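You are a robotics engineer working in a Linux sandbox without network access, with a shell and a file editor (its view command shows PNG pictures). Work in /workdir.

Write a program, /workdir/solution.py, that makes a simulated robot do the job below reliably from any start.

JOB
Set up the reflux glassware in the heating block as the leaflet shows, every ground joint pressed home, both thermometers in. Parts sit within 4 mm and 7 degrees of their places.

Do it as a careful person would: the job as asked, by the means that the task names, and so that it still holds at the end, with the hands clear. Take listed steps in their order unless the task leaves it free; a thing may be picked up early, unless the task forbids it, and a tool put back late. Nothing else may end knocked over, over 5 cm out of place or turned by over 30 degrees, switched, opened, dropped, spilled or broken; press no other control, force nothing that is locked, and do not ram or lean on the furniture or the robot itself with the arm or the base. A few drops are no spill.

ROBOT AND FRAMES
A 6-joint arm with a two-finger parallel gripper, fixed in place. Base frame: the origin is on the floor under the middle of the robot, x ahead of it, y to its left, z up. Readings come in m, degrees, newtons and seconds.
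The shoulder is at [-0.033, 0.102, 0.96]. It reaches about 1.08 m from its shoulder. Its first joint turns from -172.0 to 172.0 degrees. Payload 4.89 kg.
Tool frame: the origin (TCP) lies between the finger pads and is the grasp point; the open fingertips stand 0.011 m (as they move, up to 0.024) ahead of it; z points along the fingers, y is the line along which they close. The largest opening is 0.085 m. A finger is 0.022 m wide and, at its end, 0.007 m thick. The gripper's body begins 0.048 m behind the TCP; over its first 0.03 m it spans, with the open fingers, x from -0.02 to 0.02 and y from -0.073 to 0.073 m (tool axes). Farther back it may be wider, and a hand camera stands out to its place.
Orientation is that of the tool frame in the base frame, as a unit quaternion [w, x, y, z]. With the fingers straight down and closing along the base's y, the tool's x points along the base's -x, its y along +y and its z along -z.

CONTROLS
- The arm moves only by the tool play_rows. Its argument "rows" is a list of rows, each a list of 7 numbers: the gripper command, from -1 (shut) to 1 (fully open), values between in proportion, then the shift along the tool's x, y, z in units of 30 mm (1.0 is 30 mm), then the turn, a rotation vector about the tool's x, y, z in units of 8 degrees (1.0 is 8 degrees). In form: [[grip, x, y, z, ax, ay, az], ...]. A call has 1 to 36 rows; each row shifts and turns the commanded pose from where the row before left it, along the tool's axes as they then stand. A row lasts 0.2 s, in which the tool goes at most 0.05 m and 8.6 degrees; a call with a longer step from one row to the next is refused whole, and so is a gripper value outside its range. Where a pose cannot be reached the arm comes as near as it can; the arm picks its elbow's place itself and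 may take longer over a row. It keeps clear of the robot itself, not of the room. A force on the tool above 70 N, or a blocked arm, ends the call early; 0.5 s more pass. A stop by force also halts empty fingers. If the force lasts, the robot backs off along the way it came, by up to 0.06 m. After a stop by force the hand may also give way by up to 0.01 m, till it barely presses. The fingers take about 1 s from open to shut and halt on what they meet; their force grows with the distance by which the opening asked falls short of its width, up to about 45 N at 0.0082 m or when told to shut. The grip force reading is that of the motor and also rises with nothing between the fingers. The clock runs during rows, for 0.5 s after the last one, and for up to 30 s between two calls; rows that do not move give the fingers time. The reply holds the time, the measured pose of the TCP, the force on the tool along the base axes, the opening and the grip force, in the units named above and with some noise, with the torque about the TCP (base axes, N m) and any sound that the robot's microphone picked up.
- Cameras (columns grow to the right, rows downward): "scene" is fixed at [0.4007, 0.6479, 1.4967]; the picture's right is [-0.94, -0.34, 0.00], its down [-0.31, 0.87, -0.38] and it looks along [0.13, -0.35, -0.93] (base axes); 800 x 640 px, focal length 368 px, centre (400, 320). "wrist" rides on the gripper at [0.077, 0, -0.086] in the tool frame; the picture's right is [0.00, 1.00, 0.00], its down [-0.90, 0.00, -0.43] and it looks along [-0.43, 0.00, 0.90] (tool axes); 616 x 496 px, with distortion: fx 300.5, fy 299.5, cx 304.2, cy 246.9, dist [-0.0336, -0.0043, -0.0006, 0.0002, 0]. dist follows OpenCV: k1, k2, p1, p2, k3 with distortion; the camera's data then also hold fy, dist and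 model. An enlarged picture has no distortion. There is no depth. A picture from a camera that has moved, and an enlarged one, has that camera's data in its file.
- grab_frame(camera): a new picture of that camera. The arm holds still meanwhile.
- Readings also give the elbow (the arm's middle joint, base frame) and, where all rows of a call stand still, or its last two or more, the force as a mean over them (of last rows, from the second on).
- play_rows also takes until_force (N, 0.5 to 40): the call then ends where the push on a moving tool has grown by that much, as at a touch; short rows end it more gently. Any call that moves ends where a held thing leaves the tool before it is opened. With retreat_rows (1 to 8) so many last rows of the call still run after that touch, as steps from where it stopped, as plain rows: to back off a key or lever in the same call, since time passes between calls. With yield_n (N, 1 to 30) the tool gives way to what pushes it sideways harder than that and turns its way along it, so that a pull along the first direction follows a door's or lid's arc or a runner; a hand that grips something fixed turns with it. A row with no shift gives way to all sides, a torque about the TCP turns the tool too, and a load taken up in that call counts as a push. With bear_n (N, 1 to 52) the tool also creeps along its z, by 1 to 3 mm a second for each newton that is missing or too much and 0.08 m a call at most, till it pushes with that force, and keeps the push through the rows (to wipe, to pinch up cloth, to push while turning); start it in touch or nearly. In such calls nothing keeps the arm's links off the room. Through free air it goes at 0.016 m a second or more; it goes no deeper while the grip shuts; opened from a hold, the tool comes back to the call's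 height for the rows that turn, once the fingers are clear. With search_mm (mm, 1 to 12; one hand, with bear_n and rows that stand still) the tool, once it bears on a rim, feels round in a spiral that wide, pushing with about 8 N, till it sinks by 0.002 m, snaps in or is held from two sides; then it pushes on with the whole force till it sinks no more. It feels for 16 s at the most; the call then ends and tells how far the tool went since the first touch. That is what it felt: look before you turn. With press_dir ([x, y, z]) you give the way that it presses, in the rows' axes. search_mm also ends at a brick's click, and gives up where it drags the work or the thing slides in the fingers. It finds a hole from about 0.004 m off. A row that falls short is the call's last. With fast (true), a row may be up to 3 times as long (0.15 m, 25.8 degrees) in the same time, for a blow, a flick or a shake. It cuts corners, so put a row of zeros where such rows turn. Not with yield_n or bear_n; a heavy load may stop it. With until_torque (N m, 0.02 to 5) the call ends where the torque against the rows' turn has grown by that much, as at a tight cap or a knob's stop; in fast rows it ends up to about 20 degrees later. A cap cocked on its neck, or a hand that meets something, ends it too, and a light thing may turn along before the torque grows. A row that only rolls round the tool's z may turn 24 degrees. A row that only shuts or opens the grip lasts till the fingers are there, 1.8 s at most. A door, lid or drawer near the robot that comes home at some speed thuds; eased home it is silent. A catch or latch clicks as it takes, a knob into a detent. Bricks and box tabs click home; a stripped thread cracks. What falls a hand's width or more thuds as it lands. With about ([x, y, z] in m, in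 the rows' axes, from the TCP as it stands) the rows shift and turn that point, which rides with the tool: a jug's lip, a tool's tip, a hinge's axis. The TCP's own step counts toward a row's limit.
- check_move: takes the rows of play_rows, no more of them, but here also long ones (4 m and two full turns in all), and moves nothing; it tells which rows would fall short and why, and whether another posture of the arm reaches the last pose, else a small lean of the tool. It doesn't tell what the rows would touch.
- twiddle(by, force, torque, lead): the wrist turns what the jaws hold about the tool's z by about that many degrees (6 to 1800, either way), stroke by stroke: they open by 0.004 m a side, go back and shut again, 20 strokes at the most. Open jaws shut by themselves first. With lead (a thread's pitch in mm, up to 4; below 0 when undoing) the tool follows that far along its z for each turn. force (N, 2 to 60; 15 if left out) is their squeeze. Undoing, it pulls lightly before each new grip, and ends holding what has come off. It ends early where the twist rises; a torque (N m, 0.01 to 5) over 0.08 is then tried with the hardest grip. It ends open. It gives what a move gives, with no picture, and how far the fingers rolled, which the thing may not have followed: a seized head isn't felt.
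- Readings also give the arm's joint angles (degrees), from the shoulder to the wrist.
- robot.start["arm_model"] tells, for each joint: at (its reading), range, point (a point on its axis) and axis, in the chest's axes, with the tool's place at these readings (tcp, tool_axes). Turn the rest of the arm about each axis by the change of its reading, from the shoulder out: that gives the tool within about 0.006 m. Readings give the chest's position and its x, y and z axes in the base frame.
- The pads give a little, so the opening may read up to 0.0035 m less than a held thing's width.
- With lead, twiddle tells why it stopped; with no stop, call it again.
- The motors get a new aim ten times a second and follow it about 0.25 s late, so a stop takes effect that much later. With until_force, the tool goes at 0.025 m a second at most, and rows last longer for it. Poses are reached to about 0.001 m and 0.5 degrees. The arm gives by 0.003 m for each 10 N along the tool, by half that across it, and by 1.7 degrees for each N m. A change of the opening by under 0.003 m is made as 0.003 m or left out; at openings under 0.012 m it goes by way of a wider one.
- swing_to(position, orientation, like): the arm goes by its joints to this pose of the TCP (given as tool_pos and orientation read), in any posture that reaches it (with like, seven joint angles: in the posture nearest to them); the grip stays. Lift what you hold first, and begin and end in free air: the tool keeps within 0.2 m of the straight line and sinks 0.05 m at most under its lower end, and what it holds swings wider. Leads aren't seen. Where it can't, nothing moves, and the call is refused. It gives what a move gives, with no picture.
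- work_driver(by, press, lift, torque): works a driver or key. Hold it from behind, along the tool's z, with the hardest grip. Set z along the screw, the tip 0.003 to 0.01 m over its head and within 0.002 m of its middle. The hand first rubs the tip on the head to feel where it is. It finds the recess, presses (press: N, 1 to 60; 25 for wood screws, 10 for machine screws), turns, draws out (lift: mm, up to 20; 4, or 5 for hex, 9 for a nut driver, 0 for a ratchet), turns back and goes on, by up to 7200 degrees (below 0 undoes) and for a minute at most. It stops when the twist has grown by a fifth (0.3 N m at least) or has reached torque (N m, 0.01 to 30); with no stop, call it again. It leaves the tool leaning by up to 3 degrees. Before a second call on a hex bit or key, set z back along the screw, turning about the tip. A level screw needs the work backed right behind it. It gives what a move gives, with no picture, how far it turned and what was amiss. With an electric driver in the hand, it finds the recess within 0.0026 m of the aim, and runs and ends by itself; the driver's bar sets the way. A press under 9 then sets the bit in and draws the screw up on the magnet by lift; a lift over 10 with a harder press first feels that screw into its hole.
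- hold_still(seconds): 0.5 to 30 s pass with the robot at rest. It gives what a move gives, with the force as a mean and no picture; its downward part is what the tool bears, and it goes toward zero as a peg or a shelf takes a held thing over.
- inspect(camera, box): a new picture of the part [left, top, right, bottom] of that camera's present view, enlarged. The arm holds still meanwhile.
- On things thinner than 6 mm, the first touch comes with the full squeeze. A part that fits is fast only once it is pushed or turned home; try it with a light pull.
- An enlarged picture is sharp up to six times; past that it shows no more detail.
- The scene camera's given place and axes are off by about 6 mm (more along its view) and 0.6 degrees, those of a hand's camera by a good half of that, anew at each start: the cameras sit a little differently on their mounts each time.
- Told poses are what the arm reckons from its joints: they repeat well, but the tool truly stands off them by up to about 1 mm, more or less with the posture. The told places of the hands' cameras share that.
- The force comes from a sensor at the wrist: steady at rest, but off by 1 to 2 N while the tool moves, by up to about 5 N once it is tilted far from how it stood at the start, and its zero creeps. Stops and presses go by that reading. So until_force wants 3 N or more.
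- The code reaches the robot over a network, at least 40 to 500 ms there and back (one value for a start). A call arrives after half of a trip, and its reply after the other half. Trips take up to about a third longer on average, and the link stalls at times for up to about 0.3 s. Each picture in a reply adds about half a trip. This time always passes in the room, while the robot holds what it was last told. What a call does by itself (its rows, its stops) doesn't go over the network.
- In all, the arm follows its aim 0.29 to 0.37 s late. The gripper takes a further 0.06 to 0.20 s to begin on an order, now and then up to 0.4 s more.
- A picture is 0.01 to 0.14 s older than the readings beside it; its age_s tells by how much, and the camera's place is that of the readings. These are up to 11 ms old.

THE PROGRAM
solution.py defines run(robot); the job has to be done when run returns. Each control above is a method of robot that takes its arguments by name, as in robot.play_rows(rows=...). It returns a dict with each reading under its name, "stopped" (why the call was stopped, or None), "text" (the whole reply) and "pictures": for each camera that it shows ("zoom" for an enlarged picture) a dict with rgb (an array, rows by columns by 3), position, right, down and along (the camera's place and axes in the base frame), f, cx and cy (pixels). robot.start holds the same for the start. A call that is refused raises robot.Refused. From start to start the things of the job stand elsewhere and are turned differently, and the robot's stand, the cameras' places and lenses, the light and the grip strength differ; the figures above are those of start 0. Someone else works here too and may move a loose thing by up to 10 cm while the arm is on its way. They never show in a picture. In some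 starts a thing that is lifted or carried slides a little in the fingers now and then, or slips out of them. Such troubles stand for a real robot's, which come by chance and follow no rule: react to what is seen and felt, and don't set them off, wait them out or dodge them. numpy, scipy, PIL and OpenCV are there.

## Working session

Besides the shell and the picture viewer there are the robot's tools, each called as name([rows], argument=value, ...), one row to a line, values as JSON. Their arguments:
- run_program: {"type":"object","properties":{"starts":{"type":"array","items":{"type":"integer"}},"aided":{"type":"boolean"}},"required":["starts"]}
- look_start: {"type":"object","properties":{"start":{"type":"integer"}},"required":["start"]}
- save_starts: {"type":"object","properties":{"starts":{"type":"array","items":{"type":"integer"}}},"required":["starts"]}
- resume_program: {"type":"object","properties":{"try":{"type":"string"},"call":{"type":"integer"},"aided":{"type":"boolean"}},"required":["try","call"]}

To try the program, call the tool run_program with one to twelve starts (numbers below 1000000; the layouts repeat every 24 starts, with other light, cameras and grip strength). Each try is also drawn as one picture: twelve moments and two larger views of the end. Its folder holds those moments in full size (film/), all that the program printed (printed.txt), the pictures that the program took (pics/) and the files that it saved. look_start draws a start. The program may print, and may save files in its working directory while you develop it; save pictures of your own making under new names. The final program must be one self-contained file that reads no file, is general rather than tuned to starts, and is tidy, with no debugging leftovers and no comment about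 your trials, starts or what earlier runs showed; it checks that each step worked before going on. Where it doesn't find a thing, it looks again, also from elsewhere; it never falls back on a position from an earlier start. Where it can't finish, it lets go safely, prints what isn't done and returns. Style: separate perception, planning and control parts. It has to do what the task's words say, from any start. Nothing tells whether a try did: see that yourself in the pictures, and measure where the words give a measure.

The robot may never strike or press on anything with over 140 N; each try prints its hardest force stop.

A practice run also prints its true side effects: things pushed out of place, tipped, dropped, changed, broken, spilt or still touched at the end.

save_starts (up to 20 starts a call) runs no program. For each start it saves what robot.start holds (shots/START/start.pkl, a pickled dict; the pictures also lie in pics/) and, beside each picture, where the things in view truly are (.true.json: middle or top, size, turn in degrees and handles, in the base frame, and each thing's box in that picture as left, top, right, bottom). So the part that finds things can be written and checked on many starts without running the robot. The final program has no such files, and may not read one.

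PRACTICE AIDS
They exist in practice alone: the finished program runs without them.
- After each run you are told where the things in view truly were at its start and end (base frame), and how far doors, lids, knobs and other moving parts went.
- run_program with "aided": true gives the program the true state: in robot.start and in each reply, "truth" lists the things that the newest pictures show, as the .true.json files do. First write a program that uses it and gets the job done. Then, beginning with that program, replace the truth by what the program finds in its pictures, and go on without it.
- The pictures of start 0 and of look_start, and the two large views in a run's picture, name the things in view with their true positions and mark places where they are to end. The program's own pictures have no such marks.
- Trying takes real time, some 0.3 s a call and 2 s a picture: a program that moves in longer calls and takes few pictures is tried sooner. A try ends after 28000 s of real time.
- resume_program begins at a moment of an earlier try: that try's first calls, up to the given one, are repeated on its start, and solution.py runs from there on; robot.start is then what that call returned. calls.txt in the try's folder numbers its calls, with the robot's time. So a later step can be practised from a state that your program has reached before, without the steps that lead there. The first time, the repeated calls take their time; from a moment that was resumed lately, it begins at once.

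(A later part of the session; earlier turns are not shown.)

```bash
cd /workdir && cat src/g_job.py
```

```text
@dataclass
class Load:
    """The part in the fingers."""
    name: str
    width: float
    source: Pose       # where it was taken from
    gripped: Pose      # in the tool frame, when the fingers shut
    pose: Pose         # the same, as last seen


class Mover:
    """Carries out guarded motions, and knows what the hand holds."""
    ASLANT = (72, 90, 7)       # how a part is let down that is held from its end

    def __init__(self, hand, planner):
        self.hand, self.planner, self.bench = hand, planner, planner.bench
        self.load = None
        self.lost = {}         # name: where a part was last known to be

    def balls(self, spare=0.0):
        """Balls in the tool frame that fill the hand and what it holds."""
        balls = hand_balls(min(self.hand.opening + spare, FULL_OPENING))
        if self.load is None:
            return balls
        return np.vstack([balls, placed(part_balls(self.load.name), self.load.pose)])

    def check_load(self):
        if self.load is not None and (self.hand.stopped or self.hand.opening < self.load.width - 3 * MM):
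            self.hand.still(5)
            if self.hand.opening < 1.5 * MM:
                load, self.load = self.load, None
                pose = self.hand.pose @ load.pose
                self.lost[load.name] = pose.to_world(PARTS[load.name].middle)
                if np.linalg.norm((pose.p - load.source.p)[:2]) < 0.02:
                    self.bench.things[load.name] = load.source
                raise Setback('it slipped out of the fingers')

    def move(self, path, pace=0.04, **options):
        """False if a touch ended the motion."""
        free = self.hand.follow(path, pace, **options)
        self.check_load()
        return free

    def go(self, goal):
        """Takes the tool through free air to that pose."""
        path = self.planner.route(self.hand.aim, goal, self.balls(2 * MM))
        if path is None:
            self.move([self.planner.way_out(self.hand.aim, self.balls())], 0.01, until_force=6)
            raise Setback('there is no free way for the arm')
        if not self.move(path):
            raise Setback('the arm was stopped on its way')

    def settle(self, goal, point):
        """Comes down to the goal so that this point of the tool is true. All joints move, lest one stick."""
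        hand, aim = self.hand, goal
        outward = level(heading_of(goal.p) + 45 * DEG)
        for _ in range(4):
            hand.play([aim.shifted(UP * 0.012 + outward * 0.005)] * 2 + [aim.shifted(UP * 0.008)] * 2 + [aim] * 2)
            self.check_load()
            miss = (goal.to_world(point) - hand.pose.to_world(point)) * [1, 1, 0]
            if np.linalg.norm(miss) < 0.45 * MM:
                break
            aim = aim.shifted(0.6 * miss)

    def approach(self, grasp):
        """Brings the open fingers to where the way in begins."""
        self.hand.open_to(grasp.opening)
        self.go(grasp.tool.shifted(grasp.entry))

    def close_on(self, grasp):
        """Goes in round the part and grips it. Gives the pose of the tool before the fingers shut."""
        hand, start = self.hand, self.hand.aim
        trouble = 'the fingers met something on their way in'
        if self.move([start.shifted(grasp.tool.p - hand.pose.p)], 0.01, until_force=5) \
                or np.linalg.norm(hand.pose.p - grasp.tool.p) < 3 * MM:
            tool = hand.pose
            hand.open_to(0)
            if abs(hand.opening - grasp.width + 0.5 * MM) < 2.5 * MM:
                return tool
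            hand.open_to(grasp.opening)
            trouble = 'the fingers did not close on it squarely'
        self.planner.shunned.append(grasp.tool)
        self.move([start], 0.02)
        raise Setback(trouble)

    def lift(self, name, grasp):
        """Grips a loose part and lifts it clear."""
        pose = self.bench.things[name]
        held = self.close_on(grasp).inverse() @ pose
        pinch = held.to_world([0, 0, -held.p @ held.axis]) if name != 'head' else np.zeros(3)
        held = held.turned(np.cross(held.axis, held.axis * [1, 0, 1]), pinch).shifted(-pinch * [0, 1, 0])
        self.load = Load(name, grasp.width, pose, held, held)
        self.lost.pop(name, None)
        del self.bench.things[name]
        start = self.hand.aim
        if not self.move([start.shifted(lift_off(name, pose))], 0.01, until_force=12):
            self.move([start], 0.005, until_force=6)
            self.bench.things[name] = pose
            self.planner.shunned.append(grasp.tool)
            self.let_go(grasp.opening)
            raise Setback('it caught on something as it was lifted')

    def let_go(self, opening):
        """Opens the fingers and draws the hand back."""
        self.load = None
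        self.hand.open_to(opening)
        self.move([self.planner.way_out(self.hand.aim, hand_balls(opening))], 0.015)

    def lay(self, places):
        """Rests the held part in the first of these places that can be reached."""
        name, opening = self.load.name, self.load.width + 10 * MM
        tool = next(filter(None, (self.planner.laying(name, self.load.pose, opening, place) for place in places)), None)
        if tool is None:
            raise Setback('there is no free place to lay it')
        self.go(tool.shifted(UP * 0.035))
        if self.move([tool.shifted(UP * 0.012)], 0.015, until_force=4):
            self.move([tool.shifted(-UP * 0.006)], 0.002, until_force=3)
        self.bench.things[name] = self.hand.pose @ self.load.pose
        self.let_go(opening)

    def put_down(self):
        """Frees the hand of whatever it holds."""
        if self.load is not None:
            name = self.load.name
            self.lay(place for rests in (PARTS[name].rests, [self.ASLANT])
                     for place in self.planner.free_places(name, rests))

    def lower(self, mouth, axis, depth):
        """Lowers the held part from just over a mouth till it meets something. Gives how far it has gone in, or None.

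        Where it binds on its way, the hand gives way to the side and pushes a little harder.
        """
        hand, idle, sunk = self.hand, self.hand.force, 0.0
        for force in (4, 9):
            side = np.cross(axis, np.cross(hand.force - idle, axis))
            start = hand.aim.shifted(np.clip(side, -4, 4) * 0.25 * MM)
            if self.move([start, start.shifted(-axis * 0.012)], 0.0015, until_force=force) \
                    and self.move([start.shifted(-axis * (depth - sunk + 0.015))], 0.003, until_force=4):
                return None
            sunk = (mouth - (hand.pose @ self.load.pose).p) @ axis
            if not 0.7 * MM < sunk < depth - 6 * MM:
                break
        return sunk

    def push(self, way, force, travel):
        """Pushes that way till the force is reached or the travel is used up. True if a joint snapped home."""
        self.hand.sounds = ''
        self.move([self.hand.aim.shifted(way * travel)], 0.002, until_force=force)
        return 'snap' in self.hand.sounds

    def press_from_above(self, name):
        """Presses with the shut fingers on a mounted part, or on the topmost one that it carries."""
        while self.bench.riders(name):
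            name = self.bench.riders(name)[0]
        tool = self.planner.pressing(name)
        if tool is None:
            raise Setback('its top is out of reach')
        self.hand.open_to(0)
        self.go(tool.shifted(UP * 0.04))
        if not self.move([tool.shifted(-UP * 0.005)], 0.004, until_force=4):
            if not self.push(-UP, 25, 0.016) and PARTS[name].ground:
                self.push(-UP, 35, 0.02)
        self.move([tool.shifted(UP * 0.04)], 0.015)

    def turn_stack(self, angle):
        """Turns the glassware in the block by as much of the angle as one grip allows. False if there is no grip."""
        bench = self.bench
        handles = [name for name in reversed(bench.mounted) if PARTS[name].ground]
        plan = next(filter(None, (self.planner.turning(name, angle) for name in handles)), None)
        if plan is None:
            return False
        grasp, path = plan
        self.approach(grasp)
        self.close_on(grasp)
        self.move(path, 0.01)
        bench.place_stack(path[-1] @ grasp.tool.inverse() @ bench.things['vial'])
        self.let_go(grasp.opening)
        return True


# ======================================================================================
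# The job
# ======================================================================================

class Scout:
    """Takes the camera round and keeps what is known of the bench up to date."""
    # Where the overview looks: rows across the bench, as (how far ahead, how far to the left).
    TILES = ((0.1, (0.45, 0.15, -0.15, -0.45)), (0.24, (-0.3, 0, 0.3)), (0.38, (0.45, 0.15, -0.15, -0.45)))
    # Looks at the block: (turn of the hand in degrees, distance, slant in degrees).
    HIGH_LOOKS = ((-120, 0.42, 10), (0, 0.42, 20), (120, 0.42, 10))
    CLOSE_LOOKS = ((180, 0.24, 40), (120, 0.3, 5), (60, 0.24, 35), (0, 0.24, 15), (-60, 0.3, 40), (-120, 0.24, 20))

    def __init__(self, mover):
        self.mover, self.hand, self.planner, self.bench = mover, mover.hand, mover.planner, mover.bench
        self.overviews = 0
        self.surveyed = False      # whether the last survey still holds
        self.doubted = None        # the pose in which a part was missed just before it was to be gripped

    def picture(self, point, radius):
        return self.hand.picture(point, radius, self.mover.balls())

    def look(self, point, radius, distance, slant, unlike=(), subject=(), heading=None):
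        """A view of the point, from another side than the earlier views."""
        pose = self.planner.viewpoint(self.hand.aim, point, distance, slant * DEG, hand_balls(FULL_OPENING),
                                      [point - view.camera.p for view in unlike], subject, heading)
        if pose is None:
            raise Setback('the camera cannot be brought there')
        self.mover.go(pose)
        if self.hand.command < 1:
            self.hand.open_to(FULL_OPENING)
        return self.picture(point, radius)

    @contextmanager
    def wary_of(self, name):
        """Meanwhile the arm keeps above the room that things not yet found may take up."""
        self.bench.things[name] = self.bench.frame
        try:
            yield
        finally:
            del self.bench.things[name]

    # ---- the whole bench

    def overview(self):
        """Views of the whole bench from high above, from other places each time."""
        shift = 0.03 * np.array([np.sin(2.1 * self.overviews), np.sin(1.3 * self.overviews), 0])
        slant = 10 + 12 * (self.overviews % 3)
        self.overviews += 1
        with self.wary_of('unseen furniture'):
            return [self.look(self.bench.frame.to_world(shift + [x, y, 0]), 0.17, 0.44, slant)
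                    for x, row in self.TILES for y in row]

    def cells(self, step, margin):
        """Points on the bench top, as far as the arm reaches."""
        half = BENCH_WIDTH / 2 - margin
        return grid(self.bench.frame, np.arange(margin, 0.52, step), np.arange(-half, half, step))

    def survey_furniture(self):
        """Finds the block, the leaflet and the racks from high above. Gives the views."""
        bench = self.bench
        for _ in range(3):
            views = self.overview()
            found = find_block_and_leaflet(views, bench.frame)
            if 'block' in found:
                bench.place_block(found['block'])
                bench.things = {name: bench.things[name] for name in bench.mounted} | found
                with self.wary_of('unseen furniture'):
                    self.calibrate(self.HIGH_LOOKS, views)
                racks = find_racks(views, self.cells(0.006, 0.03), bench.things)
                with self.wary_of('unseen furniture'):
                    views += [self.look(pose.to_world(UP * 0.07), 0.14, 0.38, 25) for pose in racks.values()]
                bench.things.update(racks)
                if 'leaflet' in found and len(racks) == len(RACKS):
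                    break
        if 'block' not in found:
            raise Upset('the heating block was not found')
        return views

    def survey(self):
        """Finds the furniture and the loose parts, and how the camera sits on the hand."""
        bench, views = self.bench, self.survey_furniture()
        furniture = {name: pose for name, pose in bench.things.items() if name not in PARTS}
        bench.frame = find_bench(views, bench.frame, furniture)
        self.note_racked(views)
        with self.wary_of('unseen parts'):
            self.calibrate(self.CLOSE_LOOKS, views)
        for name in set(furniture) - {'block'}:
            pose = upright([*furniture[name].p[:2], bench.height], heading_of(furniture[name].R[:, 0]))
            bench.things[name] = fit_level(views, SHAPES[name], pose, (5, 3, 2, 1.5))
        self.note_racked(views)
        for slants, least in (((8,), 0.65), ((8, 40), 0.45)):
            leads = self.search([name for name in PARTS if name not in bench.things], views, slants)
            bench.things.update({name: pose for name, (score, pose) in assign(leads, 0.035).items() if score > least})
        self.surveyed = True

    def note_racked(self, views):
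        for name, (rack, _) in RACKS.items():
            if rack in self.bench.things and name not in self.bench.mounted:
                score, pose = find_in_rack(views, name, self.bench.things[rack])
                if score > 0.45:
                    self.bench.things[name] = pose

    def search(self, names, views, slants, also=()):
        """Looks closer wherever the views show something unknown, and also at these points.

        Gives likely poses for each of the parts.
        """
        known = dict(self.bench.things)
        spots = unknown_spots(views, self.cells(0.009, 0.025), known)[:14 // len(slants)] if names else []
        with self.wary_of('unseen parts'):
            close = [self.look(point, 0.105, 0.28, slant)
                     for point in sorted([*spots, *also], key=heading_of) for slant in slants]
        leads = {name: find_on_bench(close, name, self.cells(0.003, 0.005), known) for name in names if close}
        return {name: found for name, found in leads.items() if found}

    def calibrate(self, looks, earlier):
        """Measures on the block how the camera sits on the hand, and corrects the earlier views by that."""
        bench, block = self.bench, self.bench.things['block']
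        views = [self.look(block.to_world(UP * 0.03), 0.09, distance, slant, subject=('block', *bench.mounted),
                           heading=heading_of(block.p) + turned * DEG) for turned, distance, slant in looks]
        mount, block = calibrate(views, SHAPES['block'], block)
        if min(support([view], SHAPES['block'], block) for view in views) < 0.4:
            raise Setback('the views of the heating block do not agree')
        self.hand.mount = mount
< truncated lines 305-326 >
... for rival, option in found
                           if rival > 0.8 * found[0][0]), key=lambda entry: entry[0])
        return pose if score > 0.62 else None

    def examine_rack(self, name):
        """The exact pose of a part that stands in its rack; None if it is not there."""
        part, pose, views = PARTS[name], self.bench.things[name], []
        point = pose.to_world(UP * 0.62 * part.length)
        for _ in range(2):
            views.append(self.look(point, 0.55 * part.length, 0.25, 55, views, (name,)))
        rack, height = RACKS[name]
        holes = patch_of_cells(pose.p, self.bench.height, 0.012, 0.002)
        _, pose = scan(views, in_rack(name), [upright(UP * height)], holes, MM, 3 * MM)[0]
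        score, pose = refine(views, name, pose, self.bench.height)
        if score <= 0.62 and support(views, SHAPES[rack], self.bench.things[rack]) < 0.3:
            raise Upset('its rack is not where it was')
        return pose if score > 0.62 else None

    def sightings(self, name):
        """Looks for a part in ever wider circles; gives its pose or None after each look."""
        part, bench = PARTS[name], self.bench
        pose, last = bench.things.get(name), self.mover.lost.get(name)
        if pose is not None:
            last = pose.to_world(part.middle)
            yield self.examine_rack(name) if racked(name, pose) else self.examine(name, last)
        near = []
        for wide in (True,) if last is None else (False, False, True):
            bench.things.pop(name, None)
            if wide:
                tops = [pose.to_world(UP * 0.04) for other, pose in bench.things.items() if other in FURNITURE]
                leads = self.search([name], self.overview(), (8, 40), tops)
            else:
                with self.wary_of('unseen parts'):
                    near.append(self.look(np.r_[last[:2], bench.height], 0.17, 0.42, 10 + 10 * len(near), near))
                leads = self.search([name], near[-1:], (8, 40))
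            tried = []
            for score, lead in leads.get(name, []):
                middle = lead.to_world(part.middle)
                if score > 0.4 and all(np.linalg.norm(middle - other) > 0.02 for other in tried):
                    tried.append(middle)
                    yield self.examine(name, middle)

    def locate(self, name):
        pose = next(filter(None, self.sightings(name)), None)
        if pose is None:
            self.bench.things.pop(name, None)
            raise Upset('it was not found')
        self.bench.things[name] = pose

    def still_there(self, name):
        """From where the hand is, checks that a loose part has not been moved."""
        part, pose = PARTS[name], self.bench.things[name]
        view = self.picture(pose.to_world(part.middle), part.length / 2 + 0.02)
        shape = in_rack(name) if racked(name, pose) else SHAPES[name]
        fitted = fit([view], shape, pose, [2 * MM, 2 * MM, 0, 0, 0, 2 * DEG], pivot=part.middle,
                     reaches=(1.5, 1, 0.7, 0.5))
        moved = np.linalg.norm(fitted.to_world(part.grip) - pose.to_world(part.grip))
        faint = self.doubted is not None and np.linalg.norm(self.doubted.p - pose.p) < 2 * MM
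        there = moved < 2 * MM and support([view], shape, fitted) > (0.2 if faint else 0.45) * part.clear
        self.doubted = None if there else pose
        return there

    # ---- the set-up

    def check_assembly(self, names=(), earlier=()):
        """Measures the block and what stands in it from two sides. Gives those views, and close ones of these parts."""
        bench = self.bench
        block = bench.things['block']
        tops = [bench.things[name].to_world(UP * PARTS[name].length)[2] for name in bench.mounted]
        tall = max([0.04] + [top - block.p[2] for top in tops])
        point, views, close = block.p + UP * tall / 2, [], {name: [] for name in names}
        for _ in range(2):
            views.append(self.look(point, max(0.085, 0.62 * tall), max(0.25, 1.1 * tall), 55, [*earlier, *views],
                                   ('block', *bench.mounted)))
            for name in names:
                sunk, length = PARTS[name].depth * MM, PARTS[name].length
                middle = bench.things[name].to_world(UP * (sunk + length) / 2)
                close[name].append(self.picture(middle, (length - sunk) / 2 + 0.03))
        block = fit_level(views, SHAPES['block'], block, (4, 2.5, 1.5, 1, 0.7))
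        if support(views, SHAPES['block'], block) < 0.4:
            raise Upset('the heating block is not where it was')
        bench.place_block(block)
        if 'vial' in bench.mounted:
            bench.place_stack(find_stack(sum(close.values(), views), bench.mounted, bench.things['vial'], 1 * DEG))
        return views, close

    def check_seats(self, names):
        """Those of these parts that are not seen to be home, with how far they stand proud: infinitely if unseen."""
        amiss, earlier = dict.fromkeys(names, np.inf), []
        for _ in range(3):
            views, close = self.check_assembly(list(amiss), earlier)
            earlier += views
            for name in close:
                score, proud = find_in_seat(close[name], name, self.bench.things[name])
                if score > 0.4:
                    amiss[name] = proud
            amiss = {name: proud for name, proud in amiss.items() if proud > 3.5 * MM}
            if not amiss:
                break
        return amiss

    def regard_load(self, doubt, touch):
        """Corrects the pose of the held part by what the camera shows of it."""
        load, hand = self.mover.load, self.hand
        part, pose, fingers = PARTS[load.name], hand.pose @ load.pose, hand_balls(hand.opening)
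        views = [hand.picture(pose.to_world(part.middle * [1, 1, 0.9]), 0.6 * part.length + 0.01, fingers),
                 hand.picture(pose.p, 0.03, fingers)]
        load.pose = find_in_hand(views, load.name, views[0].told @ CAMERA.inverse(), load.gripped, doubt, touch)

    def regard_carrier(self, name, touched):
        """From over a part's place, checks what it is to go into, and follows how that gave way to a touch."""
        bench = self.bench
        mouth = bench.seat(name).to_world(UP * PARTS[name].depth * MM)
        if PARTS[name].carrier == 'block':
            shape, known, place = SHAPES['block'], bench.things['block'], bench.place_block
            views = [self.picture(known.to_world(UP * 0.038), 0.085)]
            found = fit_level(views, shape, known, (4, 2.5, 1.5, 1, 0.7))
        else:
            shape, known, place = stack_shape(bench.mounted), bench.things['vial'], bench.place_stack
            views = [self.picture(mouth - UP * 0.04, 0.08)]
            found = find_stack(views, bench.mounted, known, 0.2 * DEG)
        before, after = support(views, shape, known), support(views, shape, found)
        if after < 0.15:
            raise Upset('what it goes into is not where it was')
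        if shape is SHAPES['block'] or after > before + (0.02 if touched else 0.15):
            place(found)


class Job:
    """Works through the leaflet, and after a setback goes on from wherever the job stands."""
    SETBACKS = 15

    def __init__(self, robot):
        self.hand = Hand(robot)
        self.bench = Bench(upright(UP * BENCH_HEIGHT + 0.55 * level(BENCH_HEADING), BENCH_HEADING))
        self.planner = Planner(Arm(robot.start), self.bench)
        self.mover = Mover(self.hand, self.planner)
        self.scout = Scout(self.mover)
        self.unchecked = []    # mounted parts not yet seen in their places
        self.unpressed = []    # mounted parts not yet known to be pressed home

    def take(self, name):
        """Gets the part into the hand in a way in which it can be mounted."""
        for _ in range(3):
            self.scout.locate(name)
            pose = self.bench.things[name]
            cost, grasp = self.planner.grasp_to_mount(name, pose) or (np.inf, None)
            detour = self.planner.relaying(name, pose, min(cost - 2, 6)) if cost > 4.5 else None
            if detour is not None:
                grasp = detour[0]
            if grasp is None:
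                raise Setback('it cannot be gripped as it lies')
            self.mover.approach(grasp)
            if not self.scout.still_there(name):
                raise Setback('it has been moved')
            self.mover.lift(name, grasp)
            if detour is None:
                return
            self.mover.lay([detour[1]])
        raise Setback('it does not stay as it is laid')

    def insert(self, name):
        """Lowers the held part into its place, feeling for the mouth. Gives its pose there."""
        mover, hand, load = self.mover, self.hand, self.mover.load
        depth = PARTS[name].depth * MM
        heading = self.planner.mounting(name, load.pose, load.width + 10 * MM)
        if heading is None:
            raise Setback('its place is out of reach')
        heading = heading[1]

        def tool_at(rise):
            seat = self.bench.seat(name, heading)
            return seat.shifted(seat.axis * rise) @ load.pose.inverse()
        mover.go(tool_at(depth + HOVER))
        touch, missed = None, []
        for doubt in (0.002, 0.02, 0.2, 0.002, 0.002):
            self.scout.regard_carrier(name, bool(missed))
            self.scout.regard_load(doubt, touch)
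            seat = self.bench.seat(name, heading)
            mouth = seat.to_world(UP * depth)
            sideways = np.cross(UP, hand.pose.R[:, 1])[:2]
            offset = next_aim([((tool @ load.pose).p - mouth)[:2] for tool in missed], sideways)
            above = tool_at(depth + 0.005).shifted([*offset, 0])
            mover.move([above.shifted(UP * 0.012)], 0.01)
            mover.settle(above, load.pose.p)
            begun = hand.aim
            sunk = mover.lower(mouth, seat.axis, depth)
            if sunk is not None and sunk > 0.008:
                return seat
            normal = seat.axis @ hand.pose.R
            touch = normal, hand.pose.to_local(mouth) @ normal
            missed.append(hand.pose)
            mover.move([begun.shifted(seat.axis * 0.012)], 0.01)
        if PARTS[name].carrier == 'block':
            raise Upset('its hole in the heating block was not found')
        raise Setback('it does not go into its place')

    def note_mounted(self, name, seat, home):
        self.bench.put_in(name, seat)
        self.unchecked.append(name)
        if not home:
            self.unpressed.append(name)

    def mount(self, name):
        """One step of the leaflet."""
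        self.take(name)
        seat = self.insert(name)
        self.note_mounted(name, seat, not PARTS[name].ground or self.mover.push(-seat.axis, 17, 0.011))
        self.mover.let_go(self.mover.load.width + 10 * MM)
        self.secure()
        if name not in self.bench.mounted:
            raise Setback('it is not in its place')

    def confirm(self):
        """Looks at the unchecked parts. Those that are gone count as loose; those that stand proud, as unpressed."""
        bench = self.bench
        amiss = self.scout.check_seats(self.unchecked)
        for name, proud in amiss.items():
            if proud == np.inf and name in bench.mounted:
                self.mover.lost[name] = bench.things[name].to_world(PARTS[name].middle)
                bench.take_out(name)
        self.unpressed = [name for name in bench.mounted if name in self.unpressed or name in amiss]
        self.unchecked = list(self.unpressed)

    def press_home(self):
        while self.unpressed:
            self.mover.press_from_above(self.unpressed[0])
            self.unpressed.pop(0)
        if self.unchecked and max(self.scout.check_seats(self.unchecked).values(), default=0) > 6 * MM:
            raise Setback('it does not go home')
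        self.unchecked = []

    def align(self):
        """Turns the glassware in the block till the side neck points to the spare holes."""
        for _ in range(5):
            if abs(self.bench.askew()) < 2.5 * DEG or not self.mover.turn_stack(self.bench.askew()):
                break
            self.scout.check_assembly()
        if abs(self.bench.askew()) > 5 * DEG:
            raise Setback('the side neck does not point to the spare holes')

    def secure(self):
        """Sees to it that what has been mounted is there, is pressed home and points the right way."""
        self.confirm()
        self.press_home()
        self.align()

    def regain(self):
        """Frees the hand and finds out anew how things stand. A missing part may have dropped into its place."""
        bench = self.bench
        self.mover.put_down()
        if not self.scout.surveyed:
            self.scout.survey()
        for name in [name for name in PARTS if name not in bench.mounted][:1]:
            seat, last = bench.seat(name), self.mover.lost.get(name)
            if name not in bench.things and last is not None and np.linalg.norm((last - seat.p)[:2]) < 0.03:
                self.note_mounted(name, seat, not PARTS[name].ground)
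        if bench.mounted:
            self.secure()

    def work(self):
        """True once the job is done."""
        in_a_row = 0
        for _ in range(self.SETBACKS):
            step = 'the bench'
            try:
                self.regain()
                for name in PARTS:
                    if name not in self.bench.mounted:
                        step = f'the {PARTS[name].title}'
                        self.mount(name)
                        in_a_row = 0
                step, self.unchecked = 'the finished set-up', list(PARTS)
                self.secure()
                if len(self.bench.mounted) < len(PARTS):
                    raise Setback('a part is missing')
                return True
            except Setback as setback:
                print(f'Setback with {step}: {setback}.')
                in_a_row += 1
                if isinstance(setback, Upset) or in_a_row % 3 == 0:
                    self.scout.surveyed = False
        return False

    def withdraw(self):
        """Leaves the hand empty, open and well clear of the things."""
        try:
            self.mover.put_down()
            self.scout.look(self.bench.frame.to_world([0.1, 0, 0]), 0.17, 0.55, 10)
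        except Setback as setback:
            print(f'Setback while drawing back: {setback}.')

    def undone(self):
        """What is left to do, in words."""
        left = [f'the {PARTS[name].title} is not mounted' for name in PARTS if name not in self.bench.mounted]
        left += [f'the {PARTS[name].title} is not known to be home'
                 for name in dict.fromkeys(self.unchecked + self.unpressed)]
        return left + ['the side neck does not point to the spare holes'] * bool(abs(self.bench.askew()) > 5 * DEG)


def run(robot):
    job = Job(robot)
    done = job.work()
    job.withdraw()
    print('The reflux set-up is complete.' if done else 'Not done: ' + '; '.join(job.undone()) + '.')
```

```bash
cd /workdir && cat src/a_head.py src/b_shapes.py
```

```text
"""Sets up the reflux glassware in the heating block, in the order of the leaflet.

The file has five parts: the shapes of the things, perception, planning, control and the job.
Lengths are in metres and angles in radians unless a name or a comment says otherwise.
"""
from contextlib import contextmanager
from dataclasses import dataclass, field
from functools import lru_cache
from itertools import combinations, product

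import cv2
import numpy as np
from scipy.spatial import cKDTree
from scipy.spatial.transform import Rotation

MM = 0.001
DEG = np.pi / 180
UP = np.array([0.0, 0.0, 1.0])


def unit(v):
    v = np.asarray(v, float)
    return v / np.maximum(np.linalg.norm(v, axis=-1, keepdims=True), 1e-12)


def turn(vector):
    """Rotation matrix of a rotation vector."""
    return cv2.Rodrigues(np.asarray(vector, float))[0]


def turn_vector(matrix):
    return Rotation.from_matrix(matrix).as_rotvec()


def level(heading):
    """Horizontal unit vector."""
    return np.array([np.cos(heading), np.sin(heading), 0.0])


def heading_of(v):
    return float(np.arctan2(v[1], v[0]))


def wrap(angle):
    return (angle + np.pi) % (2 * np.pi) - np.pi


def angle_between(a, b):
    return float(np.arccos(np.clip(unit(a) @ unit(b), -1, 1)))


@dataclass(frozen=True)
class Pose:
    """A rigid frame: axes R (columns) and origin p."""
    R: np.ndarray
    p: np.ndarray

    def __matmul__(self, other):
        return Pose(self.R @ other.R, self.R @ other.p + self.p)

    def inverse(self):
        return Pose(self.R.T, -self.R.T @ self.p)

    def to_world(self, points):
        return np.asarray(points) @ self.R.T + self.p

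    def to_local(self, points):
        return (np.asarray(points) - self.p) @ self.R

    def shifted(self, by):
        return Pose(self.R, self.p + by)

    def turned(self, vector, about):
        Q = turn(vector)
        return Pose(Q @ self.R, Q @ (self.p - about) + about)

    @property
    def axis(self):
        return self.R[:, 2]


IDENTITY = Pose(np.eye(3), np.zeros(3))


def upright(position, heading=0.0):
    return Pose(turn(UP * heading), np.asarray(position, float))


# ======================================================================================
# Shapes. A part's origin is the middle of its lower end and z is its axis. Tables are in mm.
# ======================================================================================

class Shape:
    """Edges and outline of a thing, as the cameras see them."""

    def __init__(self):
        self.cones = []      # (start, end, start radius, end radius): give the outline
        self.rings = []      # (middle, radius): circular edges round z
        self.lines = []      # (start, end): straight edges
        self.drums = []      # (x, low z, high z, radius): hide what lies behind them
        self.boxes = []      # (low corner, high corner): hide what lies behind them
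        self._samples = {}

    def lathe(self, profile, edges=(), x=0.0):
        """A turned body with (z, radius) profile; circular edges at the steps and as listed."""
        profile = np.array(profile, float) * MM
        for (z0, r0), (z1, r1) in zip(profile, profile[1:]):
            if z1 > z0:
                self.cones.append((np.array([x * MM, 0, z0]), np.array([x * MM, 0, z1]), r0, r1))
                self.drums.append((x * MM, z0, z1, min(r0, r1)))
        for z, r in edges:
            self.ring((x, 0, z), r)
        return self

    def tube(self, path, radius):
        path = np.array(path, float) * MM
        self.cones += [(a, b, radius * MM, radius * MM) for a, b in zip(path, path[1:])]
        return self

    def ring(self, middle, radius):
        self.rings.append((np.array(middle, float) * MM, radius * MM))
        return self

    def outline(self, corners):
        corners = np.array(corners, float) * MM
        self.lines += list(zip(corners, corners[1:]))
        return self

    def slab(self, length, width, height):
        x, y = length / 2, width / 2
        self.boxes.append((np.array([-x, -y, 0]) * MM, np.array([x, y, height]) * MM))
        return self.outline([(x, y, height), (-x, y, height), (-x, -y, height),
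                             (x, -y, height), (x, y, height)])

    def _sampled(self, step):
        """Points on the fixed edges with their tangents, and points on the cones' axes."""
        if step not in self._samples:
            def spread(length):
                n = max(1, round(length / step))
                return ((np.arange(n) + 0.5) / n)[:, None]
            fixed, spine = [np.zeros((0, 6))], [np.zeros((0, 8))]
            for a, b in self.lines:
                t = spread(np.linalg.norm(b - a))
                fixed.append(np.c_[a + t * (b - a), unit(b - a) + 0 * t])
            for middle, r in self.rings:
                w = 2 * np.pi * spread(max(2 * np.pi * r, 10 * step))
                fixed.append(np.c_[middle + r * np.c_[np.cos(w), np.sin(w), 0 * w],
                                   -np.sin(w), np.cos(w), 0 * w])
            for a, b, r0, r1 in self.cones:
                length = np.linalg.norm(b - a)
                t = spread(length)
                spine.append(np.c_[a + t * (b - a), unit(b - a) + 0 * t, r0 + t * (r1 - r0),
                                   (r1 - r0) / length + 0 * t])
            self._samples[step] = np.vstack(fixed), np.vstack(spine)
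        return self._samples[step]

    def contour(self, eye, step):
        """Edge points and tangents that can be seen from the eye, all in the shape's frame."""
        fixed, spine = self._sampled(step)
        points, tangents = [fixed[:, :3]], [fixed[:, 3:]]
        if len(spine):
            middle, axis, r, slope = spine[:, :3], spine[:, 3:6], spine[:, 6:7], spine[:, 7:]
            sight = eye - middle
            ahead = (sight * axis).sum(1, keepdims=True)
            across = sight - ahead * axis
            cos = (r + slope * ahead) / np.maximum(np.linalg.norm(across, axis=1, keepdims=True), 1e-9)
            seen = np.abs(cos[:, 0]) < 0.9
            toward = unit(across)
            side = np.cross(axis, toward) * np.sqrt(np.maximum(1 - cos ** 2, 0))
            for radial in (cos * toward + side, cos * toward - side):
                points.append((middle + r * radial)[seen])
                tangents.append((axis + slope * radial)[seen])
        points, tangents = np.vstack(points), np.vstack(tangents)
        seen = ~self.hides(points, eye)
        return points[seen], tangents[seen]

    def hides(self, points, eye, skin=0.3 * MM):
        """Which points the shape's own body hides from the eye."""
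        ray = eye - points
        ray = np.where(np.abs(ray) < 1e-9, 1e-9, ray)
        hidden = np.zeros(len(points), bool)
        if self.drums:
            x, z0, z1, r = np.array(self.drums).T[:, :, None]
            px, py = points[:, 0] - x, points[:, 1]
            a = ray[:, 0] ** 2 + ray[:, 1] ** 2
            b = (px * ray[:, 0] + py * ray[:, 1]) / a
            root = b * b - (px * px + py * py - (r - skin) ** 2) / a
            half = np.sqrt(np.maximum(root, 0))
            ta, tb = (z0 + skin - points[:, 2]) / ray[:, 2], (z1 - skin - points[:, 2]) / ray[:, 2]
            enter = np.maximum(np.maximum(-b - half, np.minimum(ta, tb)), 0)
            leave = np.minimum(np.minimum(-b + half, np.maximum(ta, tb)), 1)
            hidden |= (enter < leave).any(0)
        for low, high in self.boxes:
            ta, tb = (low + skin - points) / ray, (high - skin - points) / ray
            hidden |= np.maximum(np.minimum(ta, tb).max(1), 0) < np.minimum(np.maximum(ta, tb).min(1), 1)
        return hidden


class Group:
    """Things that move as one. Each hides the others; what lies below the floor is hidden too."""

    def __init__(self, members, floor=-np.inf):
        self.members = [(SHAPES[name], pose) for name, pose in members]
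        self.floor = floor

    def contour(self, eye, step):
        found = []
        for shape, pose in self.members:
            points, tangents = shape.contour(pose.to_local(eye), step)
            points, tangents = pose.to_world(points), tangents @ pose.R.T
            seen = points[:, 2] > self.floor
            for other, place in self.members:
                if other is not shape:
                    seen &= ~other.hides(place.to_local(points), place.to_local(eye))
            found.append(np.c_[points, tangents][seen])
        return np.hsplit(np.vstack(found), 2)


CONE = [(1, 6.2), (20, 7.25)]          # the inner half of a ground joint
COLLAR = [(20, 9.8), (23, 9.8)]
COLLAR_EDGES = [(0, 5.4), (20, 9.8), (23, 9.8)]


def socket(top):
    return [(top - 22.5, 8.6), (top, 9.65)]


def socket_edges(top):
    return [(top, 9.65), (top, 7.5), (top - 22.5, 8.6)]


SHAPES = {
    'vial': Shape().lathe([(1, 14), (50, 14), (50, 8.6), (58, 8.6), (80, 9.65)], [(0.4, 13.65), (80, 9.7), (80, 7.45)]),
    'dial': Shape().lathe([(0, 0.6), (0.6, 0.88), (1.2, 1.16), (1.8, 1.44), (2.4, 1.72), (3, 2), (62, 2),
                           (62, 16), (73, 16), (74, 15)], [(62, 16), (74, 15)]),
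    'head': Shape().lathe(CONE + COLLAR + [(23, 6.5), (48, 6.5), (54, 8.6)] + socket(76.5),
                          COLLAR_EDGES + socket_edges(76.5))
                   .lathe([(50, 5), (60, 5)] + socket(82.5), socket_edges(82.5), x=42)
                   .tube([(7, 0, 34.5), (35, 0, 41), (39.5, 0, 44), (42, 0, 50)], 5),
    'adapter': Shape().lathe(CONE + COLLAR + [(23, 11), (40, 11)],
                             [(0, 5.4), (20, 9.8), (23, 11), (40, 11)]),
    'stem': Shape().lathe([(0, 3), (132, 3), (132, 6.9), (144, 6.9), (144, 3), (175, 3)],
                          [(131.8, 6.9), (144.1, 6.9), (175.2, 2.8)]),
    'condenser': Shape().lathe(CONE + COLLAR + [(23, 6), (29.2, 6), (29.2, 13), (87.7, 13), (87.7, 6), (92.5, 6)]
                               + socket(115),
                               COLLAR_EDGES + [(29.2, 13), (87.7, 13)] + socket_edges(115)),
    'tube': Shape().lathe(CONE + COLLAR + [(23, 5.85), (31, 10.4), (64.5, 10.4), (71, 4.8), (78.3, 4.8)],
                          COLLAR_EDGES + [(28.2, 8.85), (58.3, 10.3), (75, 4.6), (78.3, 4.7)]),
    'block': Shape().slab(130.3, 85.3, 38).ring((0, 0, 38), 14.3).ring((-48, 0, 38), 2.7)
                    .ring((44, 20, 38), 8.8).ring((44, -20, 38), 8.8),
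    'short rack': Shape().slab(170, 60, 34).ring((-55, 0, 34), 8).ring((0, 0, 34), 8).ring((55, 0, 34), 8),
    'long rack': Shape().slab(190, 60, 34).ring((-70, 0, 34), 2.7).ring((70, 0, 34), 8)
                        .outline([(30, 12, 50), (30, -12, 50), (40, -12, 50), (40, 12, 50), (30, 12, 50)]),
    'leaflet': Shape().outline([(-210, -66, 90), (-210, -96, 0), (210, -96, 0), (210, -66, 90)]),
}


@dataclass(frozen=True)
class Part:
    """What handling needs to know of a part, in mm."""
    title: str
    bulk: tuple        # cylinders (x, low z, high z, radius) that enclose it
    holds: tuple       # (x, low z, high z, width) of the stretches to grip it by; the first to mount it
    floor: float       # the fingers stay above this z while it is mounted
    carrier: str       # what it is mounted in
    mouth: tuple       # where that thing's opening is, in that thing's frame
    depth: float       # how far it goes in
    ground: bool       # whether it has a ground joint, which has to be pressed home
    clear: float       # the share of its edges that a close view usually shows
    rests: tuple       # (tilt in degrees, turn about its axis in degrees, height of its origin) on the bench

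    @property
    def length(self):
        return max(high for _, _, high, _ in self.bulk) * MM

    @property
    def top(self):
        return max(high for x, _, high, _ in self.bulk if x == 0) * MM

    @property
    def middle(self):
        return np.array([max(x for x, _, _, _ in self.bulk) * MM / 2, 0.0, self.length / 2])

    @property
    def grip(self):
        return np.array([0.0, 0.0, sum(self.holds[0][1:3]) * MM / 2])


PARTS = {
    'vial': Part('reaction vial', ((0, 0, 55, 14), (0, 55, 80, 9.7)), ((0, 24, 50, 28),), 35,
                 'block', (0, 0, 38), 30, False, 0.7, ((0, 0, 0), (90, 90, 14), (180, 0, 80))),
    'dial': Part('dial thermometer', ((0, 0, 62, 2), (0, 62, 74, 16)),
                 ((0, 62, 74, 32), (0, 25, 45, 4), (0, 10, 30, 4)), 45,
                 'block', (-48, 0, 38), 30, False, 0.7, ((77, 90, 1.7), (91.6, 90, 17.8), (180, 0, 74))),
    'head': Part('two-necked head', ((0, 0, 20, 7.3), (0, 20, 23, 9.8), (0, 23, 54, 7), (0, 54, 76.5, 9.7),
                                     (42, 60, 82.5, 9.7), (42, 42, 60, 5), (12, 30, 41, 6), (22, 33, 43, 6),
                                     (32, 35, 46, 6)),
                 ((0, 56, 76, 19), (42, 62, 82, 19), (0, 4, 23, 19.6)), 50,
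                 'vial', (0, 0, 80), 20, True, 0.4, ((90, 90, 9.5), (90, -90, 9.5))),
    'adapter': Part('thermometer adapter', ((0, 0, 20, 7.3), (0, 20, 40, 11)), ((0, 23, 40, 22), (0, -6, 16, 14)), 16,
                    'head', (0, 0, 76.5), 20, True, 0.65, ((90, 90, 11.1), (180, 0, 40))),
    'stem': Part('stem thermometer', ((0, 0, 175, 3), (0, 132, 144, 7)), ((0, 132, 144, 14),), 134,
                 'adapter', (0, 0, 40), 130.3, False, 0.75, ((88.3, 90, 3),)),
    'condenser': Part('air condenser', ((0, 0, 23, 7.3), (0, 20, 26, 9.8), (0, 26, 88, 13), (0, 88, 115, 9.7)),
                      ((0, 60, 88, 26),), 56, 'head', (42, 0, 82.5), 20, True, 0.55, ((90, 90, 13), (180, 0, 115))),
    'tube': Part('drying tube', ((0, 0, 20, 7.3), (0, 20, 68, 10.5), (0, 68, 78.5, 4.8)),
                 ((0, 33, 63, 21), (0, -6, 16, 14), (0, 72, 94, 9.6)), 25,
                 'condenser', (0, 0, 115), 20, True, 0.45, ((90, 90, 10.5),)),
}
# Weights of a pixel's tint that sum to over 1 where it has that thing's colour.
COLOURS = {'adapter': (0, -5), 'tube': (3.5, 0), 'stem': (1.5, 3), 'condenser': (-5, 0), 'wood': (4, 0)}
# The rack in which a part stands, and the height of the part's origin there.
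RACKS = {'condenser': ('short rack', 13.7 * MM), 'stem': ('long rack', 3 * MM)}

# Boxes (low corner, high corner) that enclose the furniture of the bench; the long rack has a peg.
FURNITURE = {
    'block': [((-65, -42.5, 0), (65, 42.5, 38))],
    'short rack': [((-85, -30, 0), (85, 30, 34))],
    'long rack': [((-95, -30, 0), (95, 30, 34)), ((30, -12, 34), (40, 12, 50))],
}
# Boxes in the bench's frame that enclose whatever may stand on it.
UNSEEN = {
    'unseen furniture': [((0, -600, 0), (800, 600, 190)), ((280, -600, 0), (800, 600, 270))],
    'unseen parts': [((0, -600, 0), (800, 600, 80))],
}
LEAFLET = np.array([210, 96, 265]) * MM      # half its width, half its depth and its height; a tent
BENCH_HEADING = 45 * DEG                     # the way in which the bench lies from the robot
BENCH_HEIGHT, BENCH_WIDTH = 0.74, 1.2


def box_distance(points, low, high):
    out = np.maximum(low - points, points - high)
    return np.linalg.norm(np.maximum(out, 0), axis=-1) + np.minimum(out.max(-1), 0)


def distance_to(name, pose, points):
    """Signed distance from the points to a thing."""
    v = pose.to_local(points)
    if name in PARTS:
        x, low, high, r = np.array(PARTS[name].bulk).T[:, :, None] * MM
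        side = np.hypot(v[:, 0] - x, v[:, 1]) - r
        end = np.maximum(low - v[:, 2], v[:, 2] - high)
        return (np.hypot(np.maximum(side, 0), np.maximum(end, 0)) + np.minimum(np.maximum(side, end), 0)).min(0)
    if name == 'leaflet':
        width, depth, height = LEAFLET
        face = (np.abs(v[:, 1]) * height + v[:, 2] * depth - depth * height) / np.hypot(depth, height)
        return np.maximum(np.maximum(np.abs(v[:, 0]) - width, face), v[:, 2] - height) - 4 * MM
    return np.min([box_distance(v, *np.array(box) * MM) for box in (FURNITURE | UNSEEN)[name]], 0)
```

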